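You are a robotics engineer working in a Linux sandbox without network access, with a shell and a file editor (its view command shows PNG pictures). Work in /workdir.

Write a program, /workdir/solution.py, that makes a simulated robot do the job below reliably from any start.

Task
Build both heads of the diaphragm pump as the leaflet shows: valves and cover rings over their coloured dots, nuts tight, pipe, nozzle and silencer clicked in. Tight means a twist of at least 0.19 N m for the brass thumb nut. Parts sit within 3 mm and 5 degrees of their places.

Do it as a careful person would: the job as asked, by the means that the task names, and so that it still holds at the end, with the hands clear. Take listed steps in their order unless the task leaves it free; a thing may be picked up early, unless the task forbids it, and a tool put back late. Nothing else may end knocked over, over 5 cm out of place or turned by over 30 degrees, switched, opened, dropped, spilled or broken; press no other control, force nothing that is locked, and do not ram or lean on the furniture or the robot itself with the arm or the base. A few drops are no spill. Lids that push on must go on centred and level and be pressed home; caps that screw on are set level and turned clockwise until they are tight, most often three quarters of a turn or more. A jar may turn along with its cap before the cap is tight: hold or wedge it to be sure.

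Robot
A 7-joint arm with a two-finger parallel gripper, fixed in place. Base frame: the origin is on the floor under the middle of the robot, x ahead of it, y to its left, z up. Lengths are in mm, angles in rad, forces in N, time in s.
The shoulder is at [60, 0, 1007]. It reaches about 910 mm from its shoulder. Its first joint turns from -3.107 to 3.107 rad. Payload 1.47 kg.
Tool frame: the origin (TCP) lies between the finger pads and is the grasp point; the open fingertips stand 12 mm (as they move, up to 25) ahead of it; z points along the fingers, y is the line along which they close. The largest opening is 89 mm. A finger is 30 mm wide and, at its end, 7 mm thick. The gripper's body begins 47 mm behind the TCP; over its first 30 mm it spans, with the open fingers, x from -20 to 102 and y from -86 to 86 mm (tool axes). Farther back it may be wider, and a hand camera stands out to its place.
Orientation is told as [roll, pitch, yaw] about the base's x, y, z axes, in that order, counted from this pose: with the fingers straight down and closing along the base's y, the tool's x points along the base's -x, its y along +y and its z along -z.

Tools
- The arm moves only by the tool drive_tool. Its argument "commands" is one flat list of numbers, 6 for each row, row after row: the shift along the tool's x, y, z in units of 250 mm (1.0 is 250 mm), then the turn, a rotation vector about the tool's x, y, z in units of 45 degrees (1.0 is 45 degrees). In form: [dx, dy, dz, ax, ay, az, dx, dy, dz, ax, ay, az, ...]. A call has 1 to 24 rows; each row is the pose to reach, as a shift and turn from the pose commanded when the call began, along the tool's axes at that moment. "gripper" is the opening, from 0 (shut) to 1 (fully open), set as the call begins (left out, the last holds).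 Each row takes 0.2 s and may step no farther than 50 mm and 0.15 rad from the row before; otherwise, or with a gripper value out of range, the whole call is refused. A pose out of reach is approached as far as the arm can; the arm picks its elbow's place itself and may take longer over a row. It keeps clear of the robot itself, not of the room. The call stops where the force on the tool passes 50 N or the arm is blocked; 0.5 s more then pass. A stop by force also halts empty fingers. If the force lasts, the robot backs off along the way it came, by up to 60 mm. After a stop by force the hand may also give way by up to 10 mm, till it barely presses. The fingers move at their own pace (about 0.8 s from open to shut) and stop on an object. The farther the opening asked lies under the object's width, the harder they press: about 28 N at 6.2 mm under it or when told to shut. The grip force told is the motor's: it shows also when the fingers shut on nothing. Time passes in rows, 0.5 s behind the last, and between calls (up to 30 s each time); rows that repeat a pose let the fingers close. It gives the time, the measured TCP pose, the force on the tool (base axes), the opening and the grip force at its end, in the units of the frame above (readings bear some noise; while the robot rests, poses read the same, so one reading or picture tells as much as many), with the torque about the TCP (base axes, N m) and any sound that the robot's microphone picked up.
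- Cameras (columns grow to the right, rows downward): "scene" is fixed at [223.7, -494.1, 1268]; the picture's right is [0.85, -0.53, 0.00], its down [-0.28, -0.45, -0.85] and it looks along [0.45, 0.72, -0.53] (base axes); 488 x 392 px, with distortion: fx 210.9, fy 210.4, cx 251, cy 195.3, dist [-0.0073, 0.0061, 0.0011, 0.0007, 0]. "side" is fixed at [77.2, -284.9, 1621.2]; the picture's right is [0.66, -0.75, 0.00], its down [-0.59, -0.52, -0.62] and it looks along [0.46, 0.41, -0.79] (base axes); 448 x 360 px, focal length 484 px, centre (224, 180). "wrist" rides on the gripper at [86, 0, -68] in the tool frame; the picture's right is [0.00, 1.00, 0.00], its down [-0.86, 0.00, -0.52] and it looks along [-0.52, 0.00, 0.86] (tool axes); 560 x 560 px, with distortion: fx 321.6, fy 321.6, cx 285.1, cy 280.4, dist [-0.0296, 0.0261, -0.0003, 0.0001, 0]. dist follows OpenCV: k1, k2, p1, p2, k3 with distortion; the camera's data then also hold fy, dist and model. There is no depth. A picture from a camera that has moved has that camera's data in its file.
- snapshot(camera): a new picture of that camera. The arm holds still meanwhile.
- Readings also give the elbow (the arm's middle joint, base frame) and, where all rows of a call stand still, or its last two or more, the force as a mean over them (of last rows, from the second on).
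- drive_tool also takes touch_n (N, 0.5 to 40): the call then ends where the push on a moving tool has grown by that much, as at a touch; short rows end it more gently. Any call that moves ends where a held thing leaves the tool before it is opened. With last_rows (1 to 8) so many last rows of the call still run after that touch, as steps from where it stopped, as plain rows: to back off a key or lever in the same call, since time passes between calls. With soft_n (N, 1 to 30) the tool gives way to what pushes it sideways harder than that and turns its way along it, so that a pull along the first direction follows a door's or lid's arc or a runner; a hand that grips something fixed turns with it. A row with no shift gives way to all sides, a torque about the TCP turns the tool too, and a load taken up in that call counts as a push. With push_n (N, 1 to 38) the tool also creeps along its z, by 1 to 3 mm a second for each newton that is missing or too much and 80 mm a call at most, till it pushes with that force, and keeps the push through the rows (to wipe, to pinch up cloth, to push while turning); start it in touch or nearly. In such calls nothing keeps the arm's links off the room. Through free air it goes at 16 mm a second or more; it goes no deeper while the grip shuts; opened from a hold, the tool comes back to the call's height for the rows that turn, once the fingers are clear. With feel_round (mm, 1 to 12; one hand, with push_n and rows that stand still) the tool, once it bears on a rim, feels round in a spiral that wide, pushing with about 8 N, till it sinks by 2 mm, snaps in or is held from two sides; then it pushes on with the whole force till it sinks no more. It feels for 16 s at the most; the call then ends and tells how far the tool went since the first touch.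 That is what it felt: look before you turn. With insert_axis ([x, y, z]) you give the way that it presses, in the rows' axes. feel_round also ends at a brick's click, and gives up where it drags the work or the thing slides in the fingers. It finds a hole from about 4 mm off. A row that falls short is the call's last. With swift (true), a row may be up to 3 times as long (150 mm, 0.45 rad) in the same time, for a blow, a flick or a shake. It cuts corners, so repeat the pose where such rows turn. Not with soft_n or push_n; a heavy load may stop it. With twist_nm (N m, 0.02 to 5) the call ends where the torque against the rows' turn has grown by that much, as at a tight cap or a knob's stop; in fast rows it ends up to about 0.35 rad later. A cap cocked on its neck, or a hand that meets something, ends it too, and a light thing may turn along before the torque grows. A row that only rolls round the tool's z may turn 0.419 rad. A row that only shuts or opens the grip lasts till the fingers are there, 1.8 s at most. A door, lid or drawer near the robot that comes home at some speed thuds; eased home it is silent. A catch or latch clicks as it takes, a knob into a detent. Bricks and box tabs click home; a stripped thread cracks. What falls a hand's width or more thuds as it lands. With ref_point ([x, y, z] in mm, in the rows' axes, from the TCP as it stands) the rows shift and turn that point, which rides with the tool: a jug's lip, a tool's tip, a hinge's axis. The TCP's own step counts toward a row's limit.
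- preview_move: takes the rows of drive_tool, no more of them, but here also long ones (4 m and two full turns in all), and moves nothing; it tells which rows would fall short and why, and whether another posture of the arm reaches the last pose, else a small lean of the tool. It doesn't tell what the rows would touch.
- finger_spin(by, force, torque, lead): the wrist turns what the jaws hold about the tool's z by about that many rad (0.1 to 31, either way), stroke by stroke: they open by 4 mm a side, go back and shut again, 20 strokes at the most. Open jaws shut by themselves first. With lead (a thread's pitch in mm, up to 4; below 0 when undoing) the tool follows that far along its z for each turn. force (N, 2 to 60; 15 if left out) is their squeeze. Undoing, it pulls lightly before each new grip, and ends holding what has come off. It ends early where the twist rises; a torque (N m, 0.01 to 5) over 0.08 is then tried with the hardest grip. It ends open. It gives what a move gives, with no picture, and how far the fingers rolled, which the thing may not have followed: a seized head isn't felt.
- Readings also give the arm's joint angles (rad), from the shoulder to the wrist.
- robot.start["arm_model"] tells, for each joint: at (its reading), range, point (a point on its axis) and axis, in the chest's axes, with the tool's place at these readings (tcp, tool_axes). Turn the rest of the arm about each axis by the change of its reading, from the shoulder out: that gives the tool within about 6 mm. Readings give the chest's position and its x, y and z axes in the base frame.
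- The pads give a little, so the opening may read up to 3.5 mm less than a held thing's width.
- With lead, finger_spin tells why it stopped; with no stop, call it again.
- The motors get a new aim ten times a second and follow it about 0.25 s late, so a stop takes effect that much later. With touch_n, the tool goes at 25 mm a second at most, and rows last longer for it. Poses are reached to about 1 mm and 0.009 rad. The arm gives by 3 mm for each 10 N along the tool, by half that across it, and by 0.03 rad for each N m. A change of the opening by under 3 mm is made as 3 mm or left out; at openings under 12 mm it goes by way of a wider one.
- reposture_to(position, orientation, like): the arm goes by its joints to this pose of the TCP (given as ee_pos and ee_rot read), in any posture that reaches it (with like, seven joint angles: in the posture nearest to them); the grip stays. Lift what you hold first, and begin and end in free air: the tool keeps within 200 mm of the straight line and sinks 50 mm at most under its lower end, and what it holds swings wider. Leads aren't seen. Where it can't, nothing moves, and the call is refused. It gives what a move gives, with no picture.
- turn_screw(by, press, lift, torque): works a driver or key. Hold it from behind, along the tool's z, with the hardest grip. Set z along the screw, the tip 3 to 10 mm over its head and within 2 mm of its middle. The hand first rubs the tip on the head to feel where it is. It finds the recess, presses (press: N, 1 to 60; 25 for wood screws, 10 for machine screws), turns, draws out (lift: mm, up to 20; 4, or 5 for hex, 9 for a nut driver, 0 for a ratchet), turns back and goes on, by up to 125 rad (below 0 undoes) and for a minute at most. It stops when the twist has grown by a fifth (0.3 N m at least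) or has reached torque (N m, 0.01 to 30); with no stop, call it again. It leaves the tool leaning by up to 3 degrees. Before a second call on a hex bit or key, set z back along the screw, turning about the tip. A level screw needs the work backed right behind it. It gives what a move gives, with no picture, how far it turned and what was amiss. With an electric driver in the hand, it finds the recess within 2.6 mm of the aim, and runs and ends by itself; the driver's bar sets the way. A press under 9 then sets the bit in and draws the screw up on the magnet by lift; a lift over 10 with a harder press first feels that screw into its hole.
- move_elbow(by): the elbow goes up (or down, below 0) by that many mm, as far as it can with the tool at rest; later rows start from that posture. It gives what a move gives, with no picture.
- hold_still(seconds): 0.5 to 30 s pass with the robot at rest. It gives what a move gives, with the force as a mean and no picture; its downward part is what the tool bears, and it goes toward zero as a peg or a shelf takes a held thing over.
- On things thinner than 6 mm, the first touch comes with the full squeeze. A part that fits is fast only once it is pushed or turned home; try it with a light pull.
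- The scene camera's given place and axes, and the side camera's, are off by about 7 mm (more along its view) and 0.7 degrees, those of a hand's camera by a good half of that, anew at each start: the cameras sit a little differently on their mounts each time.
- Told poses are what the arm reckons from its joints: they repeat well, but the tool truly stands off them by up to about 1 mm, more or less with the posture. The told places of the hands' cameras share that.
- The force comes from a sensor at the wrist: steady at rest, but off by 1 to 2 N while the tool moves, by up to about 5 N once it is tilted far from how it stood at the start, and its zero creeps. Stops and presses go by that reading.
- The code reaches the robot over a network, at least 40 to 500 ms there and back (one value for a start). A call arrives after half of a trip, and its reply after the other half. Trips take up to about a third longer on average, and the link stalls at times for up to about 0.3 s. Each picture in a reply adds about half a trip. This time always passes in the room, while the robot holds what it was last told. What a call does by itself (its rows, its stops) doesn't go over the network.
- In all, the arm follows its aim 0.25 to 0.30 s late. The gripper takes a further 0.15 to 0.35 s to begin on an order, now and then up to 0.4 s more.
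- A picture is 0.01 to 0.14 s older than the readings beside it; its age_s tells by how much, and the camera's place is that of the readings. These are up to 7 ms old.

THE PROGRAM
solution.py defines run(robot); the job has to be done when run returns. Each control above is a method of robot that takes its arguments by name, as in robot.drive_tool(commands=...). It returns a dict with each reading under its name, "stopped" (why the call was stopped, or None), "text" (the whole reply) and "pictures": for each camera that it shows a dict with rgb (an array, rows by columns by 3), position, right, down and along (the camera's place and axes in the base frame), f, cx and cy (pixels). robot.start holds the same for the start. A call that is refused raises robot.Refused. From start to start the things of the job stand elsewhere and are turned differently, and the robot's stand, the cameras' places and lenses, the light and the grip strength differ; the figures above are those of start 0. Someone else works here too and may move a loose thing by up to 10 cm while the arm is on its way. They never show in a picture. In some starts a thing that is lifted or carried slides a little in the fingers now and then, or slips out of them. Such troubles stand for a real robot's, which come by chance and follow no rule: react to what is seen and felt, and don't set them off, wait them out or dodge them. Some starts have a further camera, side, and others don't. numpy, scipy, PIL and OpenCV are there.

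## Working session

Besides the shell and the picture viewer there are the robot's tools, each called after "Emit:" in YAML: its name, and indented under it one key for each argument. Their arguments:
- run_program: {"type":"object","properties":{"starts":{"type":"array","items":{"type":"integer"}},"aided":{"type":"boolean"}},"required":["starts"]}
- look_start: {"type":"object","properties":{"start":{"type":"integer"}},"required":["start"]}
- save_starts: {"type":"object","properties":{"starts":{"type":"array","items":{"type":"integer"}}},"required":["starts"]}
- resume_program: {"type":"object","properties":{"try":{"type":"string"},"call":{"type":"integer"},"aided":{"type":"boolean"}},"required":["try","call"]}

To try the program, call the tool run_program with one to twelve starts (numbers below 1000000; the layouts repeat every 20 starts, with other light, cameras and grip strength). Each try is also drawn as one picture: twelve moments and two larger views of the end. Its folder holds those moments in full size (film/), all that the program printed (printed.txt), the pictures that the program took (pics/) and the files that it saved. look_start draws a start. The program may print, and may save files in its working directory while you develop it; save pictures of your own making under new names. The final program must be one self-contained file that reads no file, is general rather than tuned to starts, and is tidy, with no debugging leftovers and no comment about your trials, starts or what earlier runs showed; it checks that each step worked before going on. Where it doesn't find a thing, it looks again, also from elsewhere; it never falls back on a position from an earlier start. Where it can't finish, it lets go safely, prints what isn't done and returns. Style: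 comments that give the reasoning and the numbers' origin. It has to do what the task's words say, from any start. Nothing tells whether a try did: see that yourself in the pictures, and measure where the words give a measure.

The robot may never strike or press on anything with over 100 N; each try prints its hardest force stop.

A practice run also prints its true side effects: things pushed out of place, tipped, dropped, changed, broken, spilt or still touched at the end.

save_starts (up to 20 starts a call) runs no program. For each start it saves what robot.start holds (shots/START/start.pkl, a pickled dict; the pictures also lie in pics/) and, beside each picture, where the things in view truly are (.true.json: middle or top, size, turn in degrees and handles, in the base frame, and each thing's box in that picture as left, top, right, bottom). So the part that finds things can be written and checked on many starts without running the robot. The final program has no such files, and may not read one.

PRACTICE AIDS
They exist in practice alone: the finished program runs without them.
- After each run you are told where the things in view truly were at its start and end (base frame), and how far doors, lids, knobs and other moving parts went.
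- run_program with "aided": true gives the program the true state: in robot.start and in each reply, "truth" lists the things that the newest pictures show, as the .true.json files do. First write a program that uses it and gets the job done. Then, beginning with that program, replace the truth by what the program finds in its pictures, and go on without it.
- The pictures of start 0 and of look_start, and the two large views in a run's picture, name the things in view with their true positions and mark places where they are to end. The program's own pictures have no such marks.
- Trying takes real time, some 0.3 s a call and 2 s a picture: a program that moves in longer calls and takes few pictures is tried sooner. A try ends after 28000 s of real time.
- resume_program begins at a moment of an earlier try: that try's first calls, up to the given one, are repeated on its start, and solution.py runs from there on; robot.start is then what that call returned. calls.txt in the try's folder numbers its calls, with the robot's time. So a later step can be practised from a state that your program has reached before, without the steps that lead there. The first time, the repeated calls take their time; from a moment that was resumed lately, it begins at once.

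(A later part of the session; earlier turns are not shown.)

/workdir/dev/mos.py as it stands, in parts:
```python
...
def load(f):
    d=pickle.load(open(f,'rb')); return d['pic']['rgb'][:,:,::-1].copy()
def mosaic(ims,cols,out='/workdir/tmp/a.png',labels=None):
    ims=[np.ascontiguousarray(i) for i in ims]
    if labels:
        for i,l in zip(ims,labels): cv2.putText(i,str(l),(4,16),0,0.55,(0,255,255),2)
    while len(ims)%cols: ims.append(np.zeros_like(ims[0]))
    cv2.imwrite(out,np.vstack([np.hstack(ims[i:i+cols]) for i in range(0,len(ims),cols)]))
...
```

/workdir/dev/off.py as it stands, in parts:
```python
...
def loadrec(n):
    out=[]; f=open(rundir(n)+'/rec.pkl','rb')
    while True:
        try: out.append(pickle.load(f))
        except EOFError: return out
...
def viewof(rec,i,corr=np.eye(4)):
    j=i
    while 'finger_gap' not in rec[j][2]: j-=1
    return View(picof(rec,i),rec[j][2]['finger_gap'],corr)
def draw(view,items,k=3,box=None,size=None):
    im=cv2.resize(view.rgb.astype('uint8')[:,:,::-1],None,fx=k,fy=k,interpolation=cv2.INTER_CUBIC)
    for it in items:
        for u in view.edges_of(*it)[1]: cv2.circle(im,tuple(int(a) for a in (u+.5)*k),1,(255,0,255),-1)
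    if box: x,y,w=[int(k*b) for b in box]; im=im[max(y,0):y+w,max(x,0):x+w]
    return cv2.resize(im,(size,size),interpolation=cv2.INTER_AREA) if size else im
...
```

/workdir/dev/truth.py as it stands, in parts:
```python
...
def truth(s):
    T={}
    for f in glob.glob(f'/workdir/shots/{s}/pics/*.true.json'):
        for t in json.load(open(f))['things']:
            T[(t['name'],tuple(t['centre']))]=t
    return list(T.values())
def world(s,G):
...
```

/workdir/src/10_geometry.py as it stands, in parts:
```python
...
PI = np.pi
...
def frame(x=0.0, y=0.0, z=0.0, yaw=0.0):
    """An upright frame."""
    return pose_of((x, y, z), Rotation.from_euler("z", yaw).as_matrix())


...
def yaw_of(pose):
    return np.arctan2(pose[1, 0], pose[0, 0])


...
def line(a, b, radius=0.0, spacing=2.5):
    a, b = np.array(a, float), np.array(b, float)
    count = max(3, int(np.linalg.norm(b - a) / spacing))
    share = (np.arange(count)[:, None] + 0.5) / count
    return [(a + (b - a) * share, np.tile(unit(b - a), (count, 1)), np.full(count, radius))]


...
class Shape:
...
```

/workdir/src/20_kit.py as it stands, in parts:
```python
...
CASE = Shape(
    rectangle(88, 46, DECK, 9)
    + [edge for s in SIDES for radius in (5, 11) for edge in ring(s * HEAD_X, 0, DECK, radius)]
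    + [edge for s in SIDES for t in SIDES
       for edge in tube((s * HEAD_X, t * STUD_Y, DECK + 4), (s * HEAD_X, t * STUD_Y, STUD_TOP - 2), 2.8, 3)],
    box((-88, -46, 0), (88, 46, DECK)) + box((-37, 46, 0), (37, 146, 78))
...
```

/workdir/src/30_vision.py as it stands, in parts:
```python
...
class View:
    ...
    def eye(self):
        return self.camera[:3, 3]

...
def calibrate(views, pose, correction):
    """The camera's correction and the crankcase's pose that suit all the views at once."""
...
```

```bash
cd /workdir && for f in dev/off.py dev/truth.py dev/map1.py dev/col.py dev/t2.py dev/t3.py dev/t4.py dev/t5.py dev/t6.py dev/ov.py dev/mos.py; do echo "#### $f"; cat $f; done; ls runs
```

```text
#### dev/off.py
import glob,pickle,sys,os,cv2,numpy as np
np.set_printoptions(precision=2,suppress=True,linewidth=200)
sys.path.insert(0,'/workdir/dev')
from mos import mosaic
def log(*a): pass
def extra(r): return ''
def overlay(*a,**k): pass
for _f in sorted(glob.glob('/workdir/src/*.py')): exec(compile(open(_f).read(),_f,'exec'))
def rundir(n): return glob.glob(f'/workdir/runs/{int(n):03d}_*')[0]
def loadrec(n):
    out=[]; f=open(rundir(n)+'/rec.pkl','rb')
    while True:
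        try: out.append(pickle.load(f))
        except EOFError: return out
def picof(rec,i):
    p=dict(rec[i][2]['pictures']['wrist']); p['rgb']=cv2.imdecode(p['rgb'],1); return p
def viewof(rec,i,corr=np.eye(4)):
    j=i
    while 'finger_gap' not in rec[j][2]: j-=1
    return View(picof(rec,i),rec[j][2]['finger_gap'],corr)
def draw(view,items,k=3,box=None,size=None):
    im=cv2.resize(view.rgb.astype('uint8')[:,:,::-1],None,fx=k,fy=k,interpolation=cv2.INTER_CUBIC)
    for it in items:
        for u in view.edges_of(*it)[1]: cv2.circle(im,tuple(int(a) for a in (u+.5)*k),1,(255,0,255),-1)
    if box: x,y,w=[int(k*b) for b in box]; im=im[max(y,0):y+w,max(x,0):x+w]
    return cv2.resize(im,(size,size),interpolation=cv2.INTER_AREA) if size else im
D=np.array([1,1,1,57.3,57.3,57.3])
def loadrun(d):
    out=[]; f=open(glob.glob('/workdir/runs/'+d)[0]+'/rec.pkl','rb')
    while True:
        try: out.append(pickle.load(f))
        except EOFError: return out
def survey_views(s):
    rec=loadrun(f'0[01][09]_start{s}'); return [viewof(rec,i) for i,r in enumerate(rec) if r[0]=='snapshot']
#### dev/truth.py
import json,glob,numpy as np
def truth(s):
    T={}
    for f in glob.glob(f'/workdir/shots/{s}/pics/*.true.json'):
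        for t in json.load(open(f))['things']:
            T[(t['name'],tuple(t['centre']))]=t
    return list(T.values())
def world(s,G):
    frame=G['frame']; out=[]
    for t in truth(s%20):
        n=t['name']; x,y,_=t['centre']; p=frame(x,y,720,np.radians(t['yaw']))
        if 'pump' in n: out.append(('case',p@frame(0,-50)))
        elif 'pipe' in n: out.append(('tray',p@frame(-21,27)))
        elif 'diaph' in n: continue
        else: out.append(({'cream':'block','blue':'blue','silver':'silver','green':'green','red':'red','brass':'nut'}[n.split()[0]],p))
    return out
#### dev/map1.py
from off import *
import warnings; warnings.simplefilter('ignore')
def balance(V):
    px=np.concatenate([np.log(v.rgb[40:300:4,::4].reshape(-1,3)+8) for v in V])
    return np.median(px-px.mean(1,keepdims=True),axis=0),np.median(px.mean(1))
def fused(V,z,cell=2):
    X,Y=np.meshgrid(np.arange(900,150,-cell),np.arange(650,-450,-cell),indexing='ij'); P=np.stack([X,Y,0*X+z],-1).astype(float)
    L=[]
    for v in V:
        u=v.project(P); im=sample(v.rgb,u,cv2.INTER_LINEAR)
        ok=v.shows(P[::4,::4].reshape(-1,3)).reshape(P[::4,::4].shape[:2]); ok=cv2.erode(cv2.resize(ok.astype('uint8'),X.shape[::-1],interpolation=0),np.ones((9,9)))>0
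        ok&=u[...,1]<430
        im[~ok]=np.nan; L.append(im)
    return np.nan_to_num(np.nanmedian(L,axis=0))
if __name__=='__main__':
    ims=[]
    for s in sys.argv[1:]:
        V=survey_views(int(s)); c,l=balance(V); f=fused(V,736)
        ims.append(np.clip((f+8)*np.exp(-c)-8,0,255).astype('uint8')[:,:,::-1])
    mosaic(ims,3,labels=sys.argv[1:])
#### dev/col.py
from off import *
from truth import *
rec=loadrec(14); print([ (list(r[2].keys()),r[2]['text'][-100:]) for r in rec if 'heard' in r[2]['text']])
def ref(V):
    px=np.concatenate([np.log(v.rgb[:400:6,::6].reshape(-1,3)+8) for v in V]); m=np.median(px,0)
    for _ in range(4):
        d=px-m; d=np.linalg.norm(d-0.8*d.mean(1,keepdims=True),axis=1); m=np.median(px[d<np.percentile(d,30)],0)
    return m
acc={}
H={'case':160,'tray':110,'block':55,'blue':55,'silver':55}
for s in range(20,40):
    V=survey_views(s); r=ref(V); print(s,np.exp(r).round(),end='; ')
    for n,p in world(s,globals()):
        z={'case':70,'tray':20,'block':24,'blue':28,'silver':28}.get(n,14); h=H.get(n,24)
        g=np.linspace(-h,h,120); X,Y=np.meshgrid(g,-g); P=apply(p,np.stack([X,Y,0*X+z],-1)); L=[]
        for v in V:
            if v.shows(apply(p,[[0,0,z],[20,20,z],[-20,-20,z],[20,-20,z],[-20,20,z]])).all() and v.project(p[:3,3])[1]<400: L.append(np.log(sample(v.rgb,v.project(P),cv2.INTER_LINEAR)+8)-r)
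        if L: acc.setdefault(n,[]).append(np.median(L,0))
ims=[]
for n,L in acc.items():
    M=np.median(L,0); ims.append(cv2.resize(np.clip(np.exp(M)*128,0,255).astype('uint8')[:,:,::-1],(300,300)))
    acc[n]=M
mosaic(ims,4,labels=list(acc))
def at(n,x,y):
    h=H.get(n,24); print(n,x,y,(np.exp(acc[n][int(59.5-y/h*59.5),int(59.5+x/h*59.5)])*100).round(),end='; ')
print()
for a in [('case',30,90),('case',0,90),('case',0,135),('case',0,0),('case',55,7),('tray',0,0),('tray',-62,28),('tray',-44,28),('tray',62,28),('tray',-62,-27),('tray',21,-27),('block',0,22),('block',14,0),('blue',15,28),('blue',24,0),('blue',-24,0),('blue',14,0),('silver',15,28),('silver',24,0),('silver',-24,0),('silver',14,0),('green',0,0),('green',4,0),('red',0,0),('red',4,0),('nut',0,0),('nut',7,0)]: at(*a)
#### dev/t2.py

def run(robot):
    robot=Recorder(robot); a=Arm(robot)
    a.correction=np.array([[0.9999541397199576, 0.009061620787659725, -0.003099271788707926, 1.4499411537082094], [-0.009073053983081298, 0.9999520120121161, -0.003695045918644821, 0.1750551738388402], [0.0030656399559831314, 0.0037229963230514104, 0.9999883705073969, 1.4963864158012101], [0.0, 0.0, 0.0, 1.0]]); case=np.array([[0.9853284539738645, -0.1706685234132678, -0.0003048038857694892, 471.0407980408576], [0.17066816848785357, 0.985328103533004, -0.0009511325118494694, -106.73954775224396], [0.0004626602160824426, 0.0008851576064926565, 0.9999995012206436, 720.2677785930467], [0.0, 0.0, 0.0, 1.0]]); a.look()
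    Z=case[2,3]; case=frame(*case[:3,3],yaw_of(case)); tray=frame(501.1,195.9,Z,-PI/2)
    placed=[(CASE,case)]
    def travel(T):
        a.move(pose_of((*a.position[:2],max(a.position[2],Z+235)),a.pose[:3,:3])); a.move(pose_of((*T[:2,3],Z+235),T[:3,:3])); a.move(T)
    def pick(name,shape,pose,yaw,width,tipz,top,opening):
        a.set_gap(opening)
        travel(tool_pose(pose[:3,3]+[0,0,top+25+tip_reach(width)],yaw))
        v=a.look(); f=Fit(v,shape,pose,[3,3,.01,0,0,.05 if shape in(BLOCK,COVER,PIPE) else 0]); log(name,'seen',f.step,f.share,f.count,f.doubt); overlay(v,[(shape,f.pose,())],name+'_seen'); pose=f.pose
        G=tool_pose(pose[:3,3]+[0,0,tipz+tip_reach(width)],yaw+f.step[5]); a.move(raised(G,3)); a.move(G); a.set_gap(0); log(a.reply['grasp_force'])
        held=inverse(a.pose)@pose; held[1,3]=0
        a.move(raised(a.pose,18),step=3); return held

    def place(name,shape,held,seat,yaw,entry,target,width,force=8):
        v=a.look(); pv=pose_of((0,0,0),held[:3,:3].T); sp=[3,1,3,.01,.05,.02 if shape in(BLOCK,COVER,PIPE) else 0]
        def inhand(v): return max((Fit(v,shape,v.tool@frame(z=dz)@held,sp,pivot=pv) for dz in(0,3,6,9)),key=lambda f:f.share)
        f=inhand(v); log(name,'lifted',(inverse(v.tool)@f.pose-held)[:3,3],f.share); overlay(v,[(shape,f.pose,())],name+'_lift')
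        T=tool_pose((0,0,0),yaw); T[:3,3]=seat[:3,3]-T[:3,:3]@held[:3,3]
        travel(raised(T,entry+20)); v=a.look()
        f=inhand(v); log(name,'held',(inverse(v.tool)@f.pose-held)[:3,3],f.step[3:]*57,f.share,f.count,f.doubt)
        f0=Fit(v,shape,v.tool@held,[1,1,.03,.003,.003,.02 if shape in(BLOCK,COVER,PIPE) else 0],pivot=pv); log(name,'held0',f0.step*[1,1,1,57,57,57],f0.share)
        if abs((inverse(v.tool)@f.pose-held)[2,3])>1.5: f0=f
        oth=[p for i,p in enumerate(placed) if i!=target]+[(shape,f.pose)]
        g=Fit(v,*placed[target],[2,2,0,0,0,.02],oth); log(name,'target',g.step*[1,1,1,57,57,57],g.share,g.count,g.doubt)
        overlay(v,[(shape,f0.pose,()),(placed[target][0],g.pose,oth)],name+'_aim')
        seat=g.pose@inverse(placed[target][1])@seat; held=inverse(v.tool)@f0.pose
        T[:3,3]=seat[:3,3]-T[:3,:3]@held[:3,3]
        def say(w): log(name,w,(a.pose@held)[:3,3]-seat[:3,3],a.force,a.reply['ft_torque'],a.reply['clock'],extra(a.reply))
        a.move(raised(T,entry+3)); say('miss')
        a.drive([a.pose]*3,push_n=force,soft_n=1.5); say('push')
        a.drive([a.pose]*3,push_n=force); say('push')
        if shape is NUT:
            for k in range(3):
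                a.note(robot.finger_spin(by=20,force=25,torque=0.25,lead=1.0)); say('spin'); log(a.reply['text'].replace('\n',' | ') if not k and len(placed)<8 else '')
                if a.reply['stopped']: break
        elif shape in(PIPE,NOZZLE,SILENCER):
            for F in(15,25,38): a.drive([a.pose]*3,push_n=F); say('push%d'%F)
            a.move(raised(a.pose,0)); 
        a.set_gap(width+9); a.move(raised(a.pose,45)); v=a.look(); f=Fit(v,shape,seat,[.5,.5,3,0,0,0],placed); log(name,'after',f.step,f.share); overlay(v,[(shape,f.pose,placed)],name+'_after')
        placed.append((shape,seat))
    cy=yaw_of(case)
    placed+=[(BLOCK,case@frame(s*HEAD_X,0,DECK)) for s in SIDES]
    for s,p in((-1,frame(493,-324.9,Z,np.radians(-111.4))),(1,frame(478.8,-222.9,Z,np.radians(-97.1)))):
        h=pick('cover',COVER,p,yaw_of(p)-PI/2,56,5,28,70)
        place('cover',COVER,h,case@frame(s*HEAD_X,0,DECK+24),cy-PI/2,STUD_TOP-DECK-24,0,56)
    for s,t,p in((-1,-1,(402.2,252)),(-1,1,(609.1,151.1)),(1,-1,(655.3,244.5)),(1,1,(298,169))):
        h=pick('nut',NUT,frame(*p,Z),-1.2 if p[0]<500 else 3.0,25,4,15,38)
        place('nut',NUT,h,case@frame(s*HEAD_X,t*STUD_Y,DECK+52),cy+PI,STUD_TOP-DECK-52,3 if s<0 else 4,25,4)
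    Zc=DECK+52
    h=pick('pipe',PIPE,tray@frame(21,-27,TRAY_H),-PI/2,12,22,39,26)
    place('pipe',PIPE,h,case@frame(0,0,Zc,PI),cy+PI,13,4,12)
    h=pick('noz',NOZZLE,tray@frame(62,28,TRAY_H),PI,11,10,34,24)
    place('noz',NOZZLE,h,case@frame(-69,0,Zc),cy+PI/2,13,3,11)
    h=pick('sil',SILENCER,tray@frame(-62,-27,TRAY_H),PI,22,20,43,34)
    place('sil',SILENCER,h,case@frame(69,0,Zc),cy+PI/2,13,4,22)
#### dev/t3.py

def overhead(reach,angle,z,pitch=0.54):
    T=tool_pose((0,0,0),angle+PI,pitch)
    T[:3,3]=np.array([SHOULDER[0]+reach*np.cos(angle),reach*np.sin(angle),z])-(T@MOUNT)[:3,3]
    return T
def run(robot):
    robot=Recorder(robot); a=Arm(robot)
    a.move(raised(a.pose,1100-a.position[2]))
    P=[overhead(r,np.radians(b),1190) for r,b in((390,50),(390,5),(390,-40),(600,-28),(600,0),(600,28),(580,52))]
    a.take_posture(P[0]); a.set_gap(0)
    for T in P:
        try: a.move(T)
        except Trouble as e: log(e)
        a.look(); log(a.reply['joint angles'],a.reply['clock'])
#### dev/t4.py

def run(robot):
    robot=Recorder(robot); a=Arm(robot)
    a.take_posture(tool_pose((400,50,1050),-PI/2))
    case=frame(500-50,50,720,np.radians(-90))@frame(); views=[]
    case=frame(550,65,720,np.radians(-90))
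    for yaw,pitch,d in ((-1.6,.54,260),(3.14,0,230),(1.5,0.5,230),(1.2,-.1,240),(-1.3,-.1,230)):
        T=tool_pose((0,0,0),yaw,pitch); c=T@MOUNT; T[:3,3]=apply(case,(0,0,80))-c[:3,2]*d-c[:3,3]
        a.move(T); views.append(a.look())
    a.correction,case,sh=calibrate(views,case,np.eye(4)); log('cal',a.correction[:3,3],case[:3,3],np.degrees(yaw_of(case)),sh)
    Z=case[2,3]; cy=yaw_of(case)
    stud=apply(case,(55,-35.5,STUD_TOP))
    def probe(name,yaw,x,y,deep):
        T=tool_pose((0,0,0),yaw); T[:3,3]=stud-T[:3,:3]@[x,y,0]; tip=tip_reach(a.gap)
        T[2,3]=stud[2]+tip
        a.move(raised(T,8)); 
        st=a.move(raised(T,-deep),step=4,touch_n=2.5)
        h=stud[2]-(a.position[2]-tip)
        log('PROBE',name,a.gap,x,y,'out',abs(y)-2.8-a.gap/2,'h',h,bool(st),a.force)
        a.move(raised(T,8))
    a.move(tool_pose(stud+[0,0,80],cy+PI))
    for gap in(64,22):
        a.set_gap(gap)
        T=tool_pose((0,0,0),cy+PI); s=np.sign((T[:3,:3].T@case[:3,1])[1])
        for out in((5,8,11,14,17,20,24,28,32,36,40,44,50) if gap>40 else (12,18,26,34,40,46,52,60)):
            probe('y',cy+PI,0,s*(gap/2+2.8+out),58 if out<26 else 112)
    a.move(tool_pose(stud+[0,0,80],cy+PI))
    for x,y in((55,0),(70,0),(85,0),(100,0),(110,0),(85,s*20),(85,s*28),(85,s*36),(60,s*20),(60,s*30)):
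        probe('x',cy+PI,-x if False else x,y,0.1) if False else None
    # camera side over the stud: fingers outside the end face
    yaw=cy
    for x,y in((58,0),(70,0),(85,0),(100,0),(110,0),(85,20),(85,28),(85,36),(60,20),(60,30)):
        T=tool_pose((0,0,0),yaw); s=np.sign((T[:3,:3].T@case[:3,1])[1])
        probe('x',yaw,x,s*y,112)
    a.move(raised(a.pose,60))
#### dev/t5.py

def run(robot):
    robot=Recorder(robot); a=Arm(robot)
    a.correction=np.array([[0.9999541397199576, 0.009061620787659725, -0.003099271788707926, 1.4499411537082094], [-0.009073053983081298, 0.9999520120121161, -0.003695045918644821, 0.1750551738388402], [0.0030656399559831314, 0.0037229963230514104, 0.9999883705073969, 1.4963864158012101], [0.0, 0.0, 0.0, 1.0]]); case=np.array([[0.9853284539738645, -0.1706685234132678, -0.0003048038857694892, 471.0407980408576], [0.17066816848785357, 0.985328103533004, -0.0009511325118494694, -106.73954775224396], [0.0004626602160824426, 0.0008851576064926565, 0.9999995012206436, 720.2677785930467], [0.0, 0.0, 0.0, 1.0]]); a.look()
    Z=case[2,3]; case=frame(*case[:3,3],yaw_of(case)); tray=frame(501.1,195.9,Z,-PI/2)
    placed=[(CASE,case)]
    def travel(T):
        a.move(pose_of((*a.position[:2],max(a.position[2],Z+235)),a.pose[:3,:3])); a.move(pose_of((*T[:2,3],Z+235),T[:3,:3])); a.move(T)
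    def pick(name,shape,pose,yaw,width,tipz,top,opening):
        a.set_gap(opening)
        travel(tool_pose(pose[:3,3]+[0,0,top+25+tip_reach(width)],yaw))
        v=a.look(); f=Fit(v,shape,pose,[3,3,.01,0,0,.05 if shape in(BLOCK,COVER,PIPE) else 0]); log(name,'seen',f.step,f.share,f.count,f.doubt); overlay(v,[(shape,f.pose,())],name+'_seen'); pose=f.pose
        G=tool_pose(pose[:3,3]+[0,0,tipz+tip_reach(width)],yaw+f.step[5]); a.move(raised(G,3)); a.move(G); a.set_gap(0); log(a.reply['grasp_force'])
        held=inverse(a.pose)@pose; held[1,3]=0
        a.move(raised(a.pose,18),step=3); return held


    def place(name,shape,held,seat,yaw,entry,target,width,presses):
        pv=pose_of((0,0,0),held[:3,:3].T)
        T=tool_pose((0,0,0),yaw); T[:3,3]=seat[:3,3]-T[:3,:3]@held[:3,3]
        travel(raised(T,entry+15)); v=a.look()
        f0=Fit(v,shape,v.tool@held,[1,1,.03,.003,.003,.02 if shape in(BLOCK,COVER,PIPE) else 0],pivot=pv); log(name,'held0',f0.step*[1,1,1,57,57,57],f0.share)
        oth=[p for i,p in enumerate(placed) if i!=target]+[(shape,f0.pose)]
        g=Fit(v,*placed[target],[2,2,0,0,0,.02],oth); log(name,'target',g.step*[1,1,1,57,57,57],g.share,g.count,g.doubt)
        seat=g.pose@inverse(placed[target][1])@seat; held=inverse(v.tool)@f0.pose
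        T[:3,3]=seat[:3,3]-T[:3,:3]@held[:3,3]
        def say(w): log(name,w,(a.pose@held)[:3,3]-seat[:3,3],a.force,a.reply['ft_torque'],a.reply['clock'],extra(a.reply))
        a.move(raised(T,entry+3)); say('miss'); a.look()
        a.move(raised(T,entry-5),step=.7,touch_n=4); say('touch')
        a.drive([a.pose]*3,push_n=8,feel_round=2.5); say('felt'); a.look()
        for F in(12,16,20): a.drive([a.pose]*4,push_n=F); say('push%d'%F)
        a.move(raised(a.pose,0)); say('relax'); a.look()
        a.set_gap(width+9); a.move(raised(a.pose,55)); v=a.look(); f=Fit(v,shape,seat,[.5,.5,3,0,0,0],placed); log(name,'after',f.step,f.share); overlay(v,[(shape,f.pose,placed)],name+'_after')
        a.set_gap(0)
        for x,top,pyaw in presses:
            P=tool_pose(apply(seat,(x,0,top+tip_reach(0))),pyaw); a.move(raised(P,30)); a.move(raised(P,12)); a.move(raised(P,-4),step=1,touch_n=4)
            def say(w): log(name,w,a.position-P[:3,3],a.force,a.reply['ft_torque'],a.reply['clock'],extra(a.reply))
            say('ptouch')
            for F in(10,16,22,28,33,38): a.drive([a.pose]*4,push_n=F); say('press%d'%F)
            a.move(raised(P,30))
        a.set_gap(width+9); a.move(raised(T,55)); v=a.look(); f=Fit(v,shape,seat,[.5,.5,3,0,0,0],placed); log(name,'after',f.step,f.share); overlay(v,[(shape,f.pose,placed)],name+'_after')
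        a.move(T); a.set_gap(0); a.move(raised(T,0)); say('grip')
        for d in (1,2,3): a.move(raised(T,d)); say('pull')
        a.move(T); a.set_gap(width+9); a.move(raised(T,55))
        placed.append((shape,seat))
    cy=yaw_of(case)
    placed+=[(BLOCK,case@frame(s*HEAD_X,0,DECK)) for s in SIDES]+[(COVER,case@frame(s*HEAD_X,0,DECK+24)) for s in SIDES]
    placed+=[(NUT,case@frame(s*HEAD_X,t*STUD_Y,DECK+52)) for s in SIDES for t in SIDES]
    Zc=DECK+52
    h=pick('pipe',PIPE,tray@frame(21,-27,TRAY_H),-PI/2,12,22,39,26)
    place('pipe',PIPE,h,case@frame(0,0,Zc,PI),cy+PI,13,4,12,[(-28,38.9,cy+PI),(28,38.9,cy+PI)])
    h=pick('noz',NOZZLE,tray@frame(62,28,TRAY_H),PI,11,10,34,24)
    place('noz',NOZZLE,h,case@frame(-69,0,Zc),cy,13,3,11,[(0,33.5,cy)])
    h=pick('sil',SILENCER,tray@frame(-62,-27,TRAY_H),PI,22,20,43,34)
    place('sil',SILENCER,h,case@frame(69,0,Zc),cy+PI,13,4,22,[(0,42.5,cy+PI)])
#### dev/t6.py

def run(robot):
    robot=Recorder(robot); a=Arm(robot)
    a.correction=np.array([[0.9999541397199576, 0.009061620787659725, -0.003099271788707926, 1.4499411537082094], [-0.009073053983081298, 0.9999520120121161, -0.003695045918644821, 0.1750551738388402], [0.0030656399559831314, 0.0037229963230514104, 0.9999883705073969, 1.4963864158012101], [0.0, 0.0, 0.0, 1.0]]); case=np.array([[0.9853284539738645, -0.1706685234132678, -0.0003048038857694892, 471.0407980408576], [0.17066816848785357, 0.985328103533004, -0.0009511325118494694, -106.73954775224396], [0.0004626602160824426, 0.0008851576064926565, 0.9999995012206436, 720.2677785930467], [0.0, 0.0, 0.0, 1.0]]); a.look()
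    Z=case[2,3]; case=frame(*case[:3,3],yaw_of(case)); tray=frame(501.1,195.9,Z,-PI/2)
    placed=[(CASE,case)]
    def travel(T):
        a.move(pose_of((*a.position[:2],max(a.position[2],Z+235)),a.pose[:3,:3])); a.move(pose_of((*T[:2,3],Z+235),T[:3,:3])); a.move(T)
    def pick(name,shape,pose,yaw,width,tipz,top,opening):
        a.set_gap(opening)
        travel(tool_pose(pose[:3,3]+[0,0,top+25+tip_reach(width)],yaw))
        v=a.look(); f=Fit(v,shape,pose,[3,3,.01,0,0,.05 if shape in(BLOCK,COVER,PIPE) else 0]); log(name,'seen',f.step,f.share,f.count,f.doubt); overlay(v,[(shape,f.pose,())],name+'_seen'); pose=f.pose
        G=tool_pose(pose[:3,3]+[0,0,tipz+tip_reach(width)],yaw+f.step[5]); a.move(raised(G,3)); a.move(G); a.set_gap(0); log(a.reply['grasp_force'])
        held=inverse(a.pose)@pose; held[1,3]=0
        a.move(raised(a.pose,18),step=3); return held


    def trial(name,shape,held,seat,yaw,target,offs,final=False):
        pv=pose_of((0,0,0),held[:3,:3].T); entry=13
        T=tool_pose((0,0,0),yaw); T[:3,3]=seat[:3,3]-T[:3,:3]@held[:3,3]
        if apart(a.pose,T)>200: travel(raised(T,30))
        a.move(raised(T,30)); a.move(raised(T,entry+10)); a.drive([a.pose]*2); v=a.look()
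        f0=Fit(v,shape,v.tool@held,[1,1,.03,.003,.003,0],pivot=pv)
        oth=[p for i,p in enumerate(placed) if i!=target]+[(shape,f0.pose)]
        g=Fit(v,*placed[target],[2,2,0,0,0,.02],oth); log(name,'fits',f0.step[:3],f0.share,g.step*[1,1,1,57,57,57],g.share)
        seat=g.pose@inverse(placed[target][1])@seat; held=inverse(v.tool)@f0.pose
        T[:3,3]=seat[:3,3]-T[:3,:3]@held[:3,3]
        zero=a.force.copy()
        def say(w): log(name,w,(a.pose@held)[:3,3]-seat[:3,3],a.force-zero,extra(a.reply))
        for o in offs:
            O=frame(*o)@T
            a.move(raised(O,entry+1.5)); a.move(raised(O,entry+1.5)); say('at %s'%(o,))
            st=a.move(raised(O,2),step=1.5,touch_n=3); a.drive([a.pose]*2); say('   stop')
        if final:
            for F in(10,15,20,25,30,35):
                f=a.force-zero
                a.drive([frame(*(0.2*f[:2]),0)@a.pose]*4,push_n=F); say('push%d'%F)
            a.look()
        else: a.move(raised(T,30),step=3)
    cy=yaw_of(case)
    placed+=[(BLOCK,case@frame(s*HEAD_X,0,DECK)) for s in SIDES]+[(COVER,case@frame(s*HEAD_X,0,DECK+24)) for s in SIDES]
    placed+=[(NUT,case@frame(s*HEAD_X,t*STUD_Y,DECK+52)) for s in SIDES for t in SIDES]
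    Zc=DECK+52
    h=pick('noz',NOZZLE,tray@frame(62,28,TRAY_H),PI,11,10,34,24)
    trial('noz+41',NOZZLE,h,case@frame(41,0,Zc),cy+PI,4,[(-.4,0),(-1,0),(.5,0)])
    trial('noz-69',NOZZLE,h,case@frame(-69,0,Zc),cy+PI,3,[(-.4,0),(-1.3,0),(-2,0),(.5,0),(-.5,.8),(-.5,-.8)])
    trial('noz-69q',NOZZLE,h,case@frame(-69,0,Zc),cy+PI/2,3,[(-.4,0),(-1.2,0)])
    trial('noz-69',NOZZLE,h,case@frame(-69,0,Zc),cy+PI,3,[(-.6,0)],True)
#### dev/ov.py
import sys,glob,cv2,numpy as np
sys.path.insert(0,'/workdir/dev')
from mos import mosaic
# ov.py run cols size  n[:x,y,w] ...
d=glob.glob(f'/workdir/runs/{sys.argv[1]}_*')[0]; ims=[];labs=[]; S=int(sys.argv[3])
for a in sys.argv[4:]:
    n,_,c=a.partition(':'); f=sorted(glob.glob(f'{d}/o{int(n):04d}_*.jpg'))[0]; im=cv2.imread(f)
    if c: x,y,w=[2*int(k) for k in c.split(',')]; im=im[y:y+w,x:x+w]
    ims.append(cv2.resize(im,(S,S),interpolation=cv2.INTER_AREA if im.shape[0]>S else cv2.INTER_CUBIC)); labs.append(f.split('/')[-1][1:-4])
mosaic(ims,int(sys.argv[2]),labels=labs)
#### dev/mos.py
import sys,pickle,cv2,numpy as np
def load(f):
    d=pickle.load(open(f,'rb')); return d['pic']['rgb'][:,:,::-1].copy()
def mosaic(ims,cols,out='/workdir/tmp/a.png',labels=None):
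    ims=[np.ascontiguousarray(i) for i in ims]
    if labels:
        for i,l in zip(ims,labels): cv2.putText(i,str(l),(4,16),0,0.55,(0,255,255),2)
    while len(ims)%cols: ims.append(np.zeros_like(ims[0]))
    cv2.imwrite(out,np.vstack([np.hstack(ims[i:i+cols]) for i in range(0,len(ims),cols)]))
if __name__=='__main__':
    d=sys.argv[1]; names=sys.argv[3:]
    mosaic([load(f'{d}/{n}.pkl') for n in names],int(sys.argv[2]),labels=names)
002_start1
003_start1
004_start1
005_start1
006_start1
007_start1
008_start1
009_start20
009_start21
009_start22
009_start23
009_start24
009_start25
009_start26
009_start27
009_start28
009_start29
010_start30
010_start31
010_start32
010_start33
010_start34
010_start35
010_start36
010_start37
010_start38
010_start39
011_start25
012_start1
013_start1
014_start1
```

View /workdir/start0/pics/000_side.png

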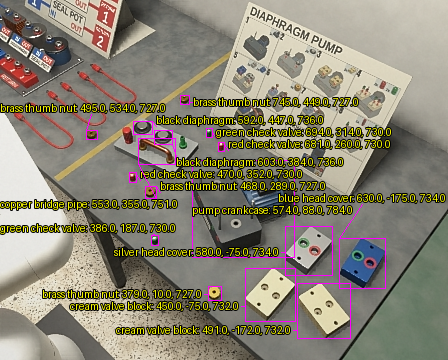

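```bash
cd /workdir/dev && cat t1.py | cut -c1-400 && python3 -c "
from off import *
from truth import *
for s in range(20):
    w=world(s,globals())
    print(s,' '.join(f'{n[:2]}({p[0,3]:.0f},{p[1,3]:.0f}'+(f',{np.degrees(yaw_of(p)):.0f})' if n in('case','tray','block','blue','silver') else ')') for n,p in sorted(w,key=lambda a:a[0])))
import json
print([ (t['name'],t['centre'],t.get('yaw')) for t in truth(18)])
print(json.load(open('/workdir/shots/0/pics/000_scene.true.json')).keys())
"
```

```text
def run(robot):
    robot=Recorder(robot); a=Arm(robot)
    a.take_posture(tool_pose((400,50,1050),-PI/2))
    case=frame(470,-107,720,np.radians(10)); views=[]
    for yaw,pitch,d in ((-1.6,.54,260),(3.14,0,230),(1.5,0.5,230),(0.7,-.1,240),(-1.3,-.1,230)):
        T=tool_pose((0,0,0),yaw,pitch); c=T@MOUNT; T[:3,3]=apply(case,(0,0,80))-c[:3,2]*d-c[:3,3]
        a.move(T); views.append(a.look())
    a.correction,case,sh=calibrate(views,case,np.eye(4)); log('cal',a.correction[:3,3],Rotation.from_matrix(a.correction[:3,:3]).as_rotvec()*1000,case[:3,3],np.degrees(yaw_of(case)),sh)
    _pk.dump((a.correction,case),open('cal.pkl','wb'))
    Z=case[2,3]; case=frame(*case[:3,3],yaw_of(case)); tray=frame(501.1,195.9,Z,-PI/2)
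    placed=[(CASE,case)]
    def travel(T):
        a.move(pose_of((*a.position[:2],max(a.position[2],Z+215)),a.pose[:3,:3])); a.move(pose_of((*T[:2,3],Z+215),T[:3,:3])); a.move(T)
    def pick(name,shape,pose,yaw,width,tipz,top,opening):
        a.set_gap(opening)
        travel(tool_pose(pose[:3,3]+[0,0,top+25+tip_reach(width)],yaw))
        v=a.look(); f=Fit(v,shape,pose,[3,3,.01,0,0,.05 if shape in(BLOCK,COVER,PIPE) else 0]); log(name,'seen',f.step,f.share,f.count,f.doubt); overlay(v,[(shape,f.pose,())],name+'_seen'); pose=f.pose
        G=tool_pose(pose[:3,3]+[0,0,tipz+tip_reach(width)],yaw+f.step[5]); a.move(raised(G,3)); a.move(G); a.set_gap(0); log(a.reply['grasp_force'])
        held=inverse(a.pose)@pose; held[1,3]=0
        a.move(raised(a.pose,18),step=3); return held
    def place(name,shape,held,seat,yaw,entry,target,width):
        T=tool_pose((0,0,0),yaw); T[:3,3]=seat[:3,3]-T[:3,:3]@held[:3,3]
        travel(raised(T,entry+15)); v=a.look()
        pv=pose_of((0,0,0),held[:3,:3].T)
        f=Fit(v,shape,v.tool@held,[1,1,1,.01,.03,.02 if shape in(BLOCK,COVER,PIPE) else 0],pivot=pv); log(name,'held',f.step*[1,1,1,57,57,57],f.share,f.count,f.doubt)
        f0=Fit(v,shape,v.tool@held,[1,1,.03,.003,.003,.02 if shape in(BLOCK,COVER,PIPE) else 0],pivot=pv); log(name,'held0',f0.step*[1,1,1,57,57,57],f0.share)
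        oth=[p for i,p in enumerate(placed) if i!=target]+[(shape,f.pose)]
        g=Fit(v,*placed[target],[2,2,0,0,0,.02],oth); log(name,'target',g.step*[1,1,1,57,57,57],g.share,g.count,g.doubt)
        overlay(v,[(shape,f0.pose,()),(placed[target][0],g.pose,oth)],name+'_aim')
        seat=g.pose@inverse(placed[target][1])@seat; held=inverse(v.tool)@f0.pose
        T[:3,3]=seat[:3,3]-T[:3,:3]@held[:3,3]
        a.move(raised(T,entry+2)); log('miss',(a.pose@held)[:3,3]-seat[:3,3])
        st=a.move(raised(T,entry-5),step=.7,touch_n=5); log('in',(a.pose@held)[:3,3]-seat[:3,3])
        if st:
            a.drive([a.pose]*3,push_n=10,feel_round=3); log('felt',(a.pose@held)[:3,3]-seat[:3,3])
        if entry>20: a.move(raised(T,6),step=4,touch_n=10)
        st=a.move(raised(T,-14 if shape is VALVE else -4),step=1,touch_n=8); log('down',(a.pose@held)[:3,3]-seat[:3,3])
        seat=frame(*(a.pose@held)[:3,3],yaw_of(seat)) if shape is VALVE else seat
        a.set_gap(width+9); a.move(raised(a.pose,45)); v=a.look(); f=Fit(v,shape,seat,[1,1,1,0,0,0],placed); log(name,'after',f.step,f.share); overlay(v,[(shape,f.pose,placed)],name+'_after')
        placed.append((shape,seat))
    cy=yaw_of(case)
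    for s,x in((-1,-62),(1,2)):
        h=pick('dia',DIAPHRAGM,tray@frame(x,28,TRAY_H),PI,26,4,11,38)
        place('dia',DIAPHRAGM,h,case@frame(s*HEAD_X,0,DECK),cy+PI/2+.3,12,0,26)
    for s,p in((-1,frame(324.2,-259,Z,np.radians(4.8))),(1,frame(304.9,-87.1,Z,np.radians(-1.9)))):
        h=pick('block',BLOCK,p,yaw_of(p)+PI/2,56,6,24,70)
        place('block',BLOCK,h,case@frame(s*HEAD_X,0,DECK),cy+PI/2,STUD_TOP-DECK,0,56)
    for s,t,p in((-1,-1,(405.9,187.4)),(-1,1,(351.9,87.7)),(1,-1,(338.5,189)),(1,1,(288,-7))):
        h=pick('valve',VALVE,frame(*p,Z),-1.2 if p[1]>0 else 1.57,14,13,20,26)
        place('valve',VALVE,h,case@frame(s*HEAD_X+t*PORT_X,0,DECK+BLOCK_H),cy+PI,0,3 if s<0 else 4,14)
0 bl(450,-75,-90) bl(491,-172,-17) bl(630,-175,-85) ca(529,111,-117) gr(694,314) gr(386,187) nu(379,10) nu(495,534) nu(468,289) nu(745,449) re(681,260) re(470,352) si(580,-75,-90) tr(575,381,-79)
1 bl(323,-260,5) bl(304,-88,178) bl(492,-326,-111) ca(470,-107,10) gr(405,187) gr(337,188) nu(654,244) nu(608,150) nu(401,251) nu(297,168) re(351,87) re(287,-8) si(477,-224,-97) tr(500,195,-90)
2 bl(379,-194,-83) bl(406,-287,78) bl(584,-328,-119) ca(489,-11,-91) gr(333,65) gr(314,-22) nu(358,137) nu(373,262) nu(368,-47) nu(411,-111) re(372,219) re(388,71) si(524,-218,-75) tr(559,223,-89)
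3 bl(394,68,152) bl(418,-133,-72) bl(470,-244,-95) ca(510,13,-90) gr(391,228) gr(640,206) nu(453,158) nu(541,442) nu(339,388) nu(541,166) re(433,249) re(745,346) si(549,-149,-78) tr(532,303,-90)
4 bl(328,-31,-116) bl(358,-210,112) bl(508,-207,-97) ca(450,50,-90) gr(289,355) gr(299,191) nu(281,85) nu(420,171) nu(467,473) nu(366,261) re(293,235) re(654,417) si(475,-107,-103) tr(471,304,-83)
5 bl(424,-47,142) bl(450,-169,-61) bl(601,-221,-115) ca(550,65,-90) gr(502,244) gr(451,337) nu(525,193) nu(486,432) nu(632,464) nu(404,331) re(460,51) re(432,104) si(608,-114,-107) tr(622,320,-92)
6 bl(449,-204,-82) bl(444,-331,147) bl(621,-314,-98) ca(601,-128,-1) gr(482,88) gr(408,-41) nu(473,35) nu(538,-239) nu(435,-106) nu(408,102) re(552,333) re(479,-61) si(620,-233,-85) tr(605,207,-96)
7 bl(443,-77,-91) bl(435,-176,59) bl(551,-152,-82) ca(546,87,-101) gr(511,430) gr(376,97) nu(469,331) nu(428,123) nu(580,223) nu(425,-9) re(620,519) re(431,35) si(580,-75,-90) tr(598,380,-94)
8 bl(355,-92,89) bl(401,-221,-5) bl(638,-221,-80) ca(433,10,-4) gr(334,195) gr(596,209) nu(350,237) nu(514,200) nu(378,334) nu(366,393) re(379,277) re(629,109) si(493,-104,-117) tr(477,333,-87)
9 bl(283,-10,53) bl(243,110,6) bl(542,-174,-97) ca(500,64,89) gr(286,191) gr(325,343) nu(533,418) nu(282,368) nu(222,296) nu(243,511) re(511,200) re(445,180) si(392,-111,-88) tr(434,321,-87)
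10 bl(389,-54,8) bl(496,-284,63) bl(640,-274,-65) ca(504,-18,-88) gr(391,271) gr(353,63) nu(640,179) nu(523,403) nu(351,205) nu(417,106) re(462,376) re(640,133) si(466,-178,-106) tr(496,249,-74)
11 bl(482,-21,27) bl(460,-269,-162) bl(581,-311,-108) ca(649,-90,-6) gr(532,307) gr(452,87) nu(631,344) nu(505,160) nu(528,237) nu(477,-112) re(442,205) re(746,126) si(572,-195,-87) tr(622,189,-90)
12 bl(401,-135,129) bl(446,-241,-69) bl(623,-213,-102) ca(629,27,78) gr(540,430) gr(704,411) nu(802,308) nu(496,429) nu(450,214) nu(398,306) re(497,231) re(414,256) si(545,-129,-90) tr(615,267,-108)
13 bl(378,-223,60) bl(433,-353,80) bl(557,-363,-74) ca(534,-30,-180) gr(355,202) gr(684,282) nu(483,199) nu(406,130) nu(431,208) nu(396,29) re(383,-30) re(489,144) si(586,-248,-110) tr(578,170,-84)
14 bl(397,-78,177) bl(367,-351,93) bl(616,-359,-94) ca(550,-143,-4) gr(429,136) gr(311,-61) nu(395,223) nu(341,45) nu(455,83) nu(361,142) re(418,39) re(338,-206) si(554,-268,-97) tr(550,145,-90)
15 bl(403,-202,167) bl(433,-319,104) bl(664,-336,-79) ca(545,-40,-91) gr(548,355) gr(357,67) nu(388,109) nu(403,-2) nu(484,-238) nu(797,243) re(484,102) re(687,328) si(590,-204,-117) tr(589,220,-91)
16 bl(466,-158,-86) bl(745,-68,-16) bl(552,-282,-101) ca(567,58,162) gr(595,371) gr(528,224) nu(837,309) nu(751,370) nu(487,354) nu(740,20) re(483,223) re(412,170) si(669,-189,-88) tr(650,245,-90)
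17 bl(470,49,78) bl(431,-246,174) bl(538,-373,-73) ca(550,-100,-90) gr(495,164) gr(492,221) nu(552,256) nu(628,288) nu(383,-27) nu(460,-141) re(399,-118) re(428,207) si(577,-270,-76) tr(613,123,-85)
18 bl(664,83,-23) bl(504,222,61) bl(794,38,-45) ca(635,276,-46) gr(277,439) gr(431,286) nu(408,346) nu(292,485) nu(644,484) nu(384,567) re(577,379) re(243,412) si(816,255,-32) tr(498,491,-45)
19 bl(443,-320,-67) bl(419,-134,23) bl(580,-320,-117) ca(553,-80,-88) gr(482,88) gr(484,165) nu(397,282) nu(411,-35) nu(456,19) nu(451,239) re(388,60) re(577,288) si(524,-217,-96) tr(593,150,-97)
[('pump crankcase', [671.0, 311.0, 784.0], -46.0), ('black diaphragm', [474.0, 555.0, 736.0], -45.0), ('cream valve block', [664.0, 83.0, 732.0], -23.0), ('green check valve', [277.0, 439.0, 730.0], 127.0), ('red check valve', [577.0, 379.0, 730.0], 68.0), ('blue head cover', [794.0, 38.0, 734.0], -45.0), ('black diaphragm', [520.0, 510.0, 736.0], -45.0), ('cream valve block', [504.0, 222.0, 732.0], 61.0), ('green check valve', [431.0, 286.0, 730.0], -118.0), ('red check valve', [243.0, 412.0, 730.0], -53.0), ('silver head cover', [816.0, 255.0, 734.0], -32.0), ('brass thumb nut', [408.0, 346.0, 727.0], -57.0), ('brass thumb nut', [292.0, 485.0, 727.0], -41.0), ('brass thumb nut', [644.0, 484.0, 727.0], -81.0), ('brass thumb nut', [384.0, 567.0, 727.0], -122.0), ('copper bridge pipe', [494.0, 457.0, 751.0], -45.0)]
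dict_keys(['time_s', 'things'])
```

```bash
cd /workdir/dev && python3 map1.py 20 23 28 29 32 38 && python3 -c "
import cv2; im=cv2.imread('/workdir/tmp/a.png'); print(im.shape)"
```

```text
(750, 1650, 3)
```

View /workdir/tmp/a.png

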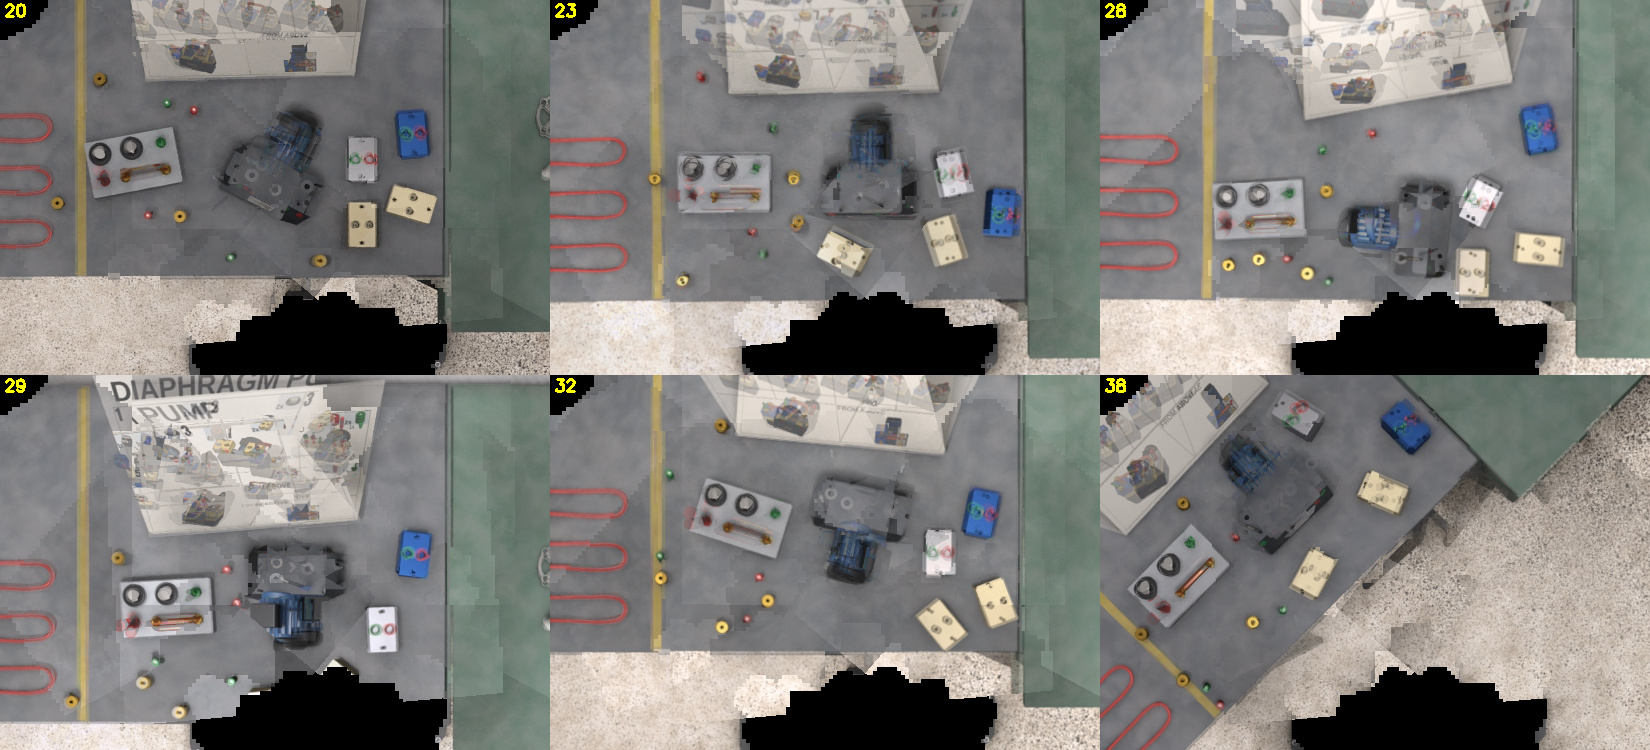

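```bash
cd /workdir/dev && cat > tmp1.py <<'EOF'
from off import *
rec=loadrec(11); V=[viewof(rec,i) for i,r in enumerate(rec) if r[0]=='snapshot'][:5]
corr,case,sh=calibrate(V,frame(550,65,720,-PI/2),np.eye(4))
def boxlines(lo,hi):
    E=[]
    for a in range(3):
        b,c=[k for k in range(3) if k!=a]
        for u in (lo[b],hi[b]):
            for w in (lo[c],hi[c]):
                p=np.zeros(3);p[b]=u;p[c]=w;q=p.copy();p[a]=lo[a];q[a]=hi[a];E+=line(p,q)
    return E
S=Shape([e for r,lo,hi in CASE.solids if not r for e in boxlines(lo,hi)],CASE.solids)
ims=[]
for v in V[1:]:
    v.rgb=np.clip(v.rgb*1.5,0,255); ims.append(draw(v,[(S,case)],k=2,box=(80,40,400),size=640))
mosaic(ims,2)
EOF
python3 tmp1.py
```

```text
(no output)
```

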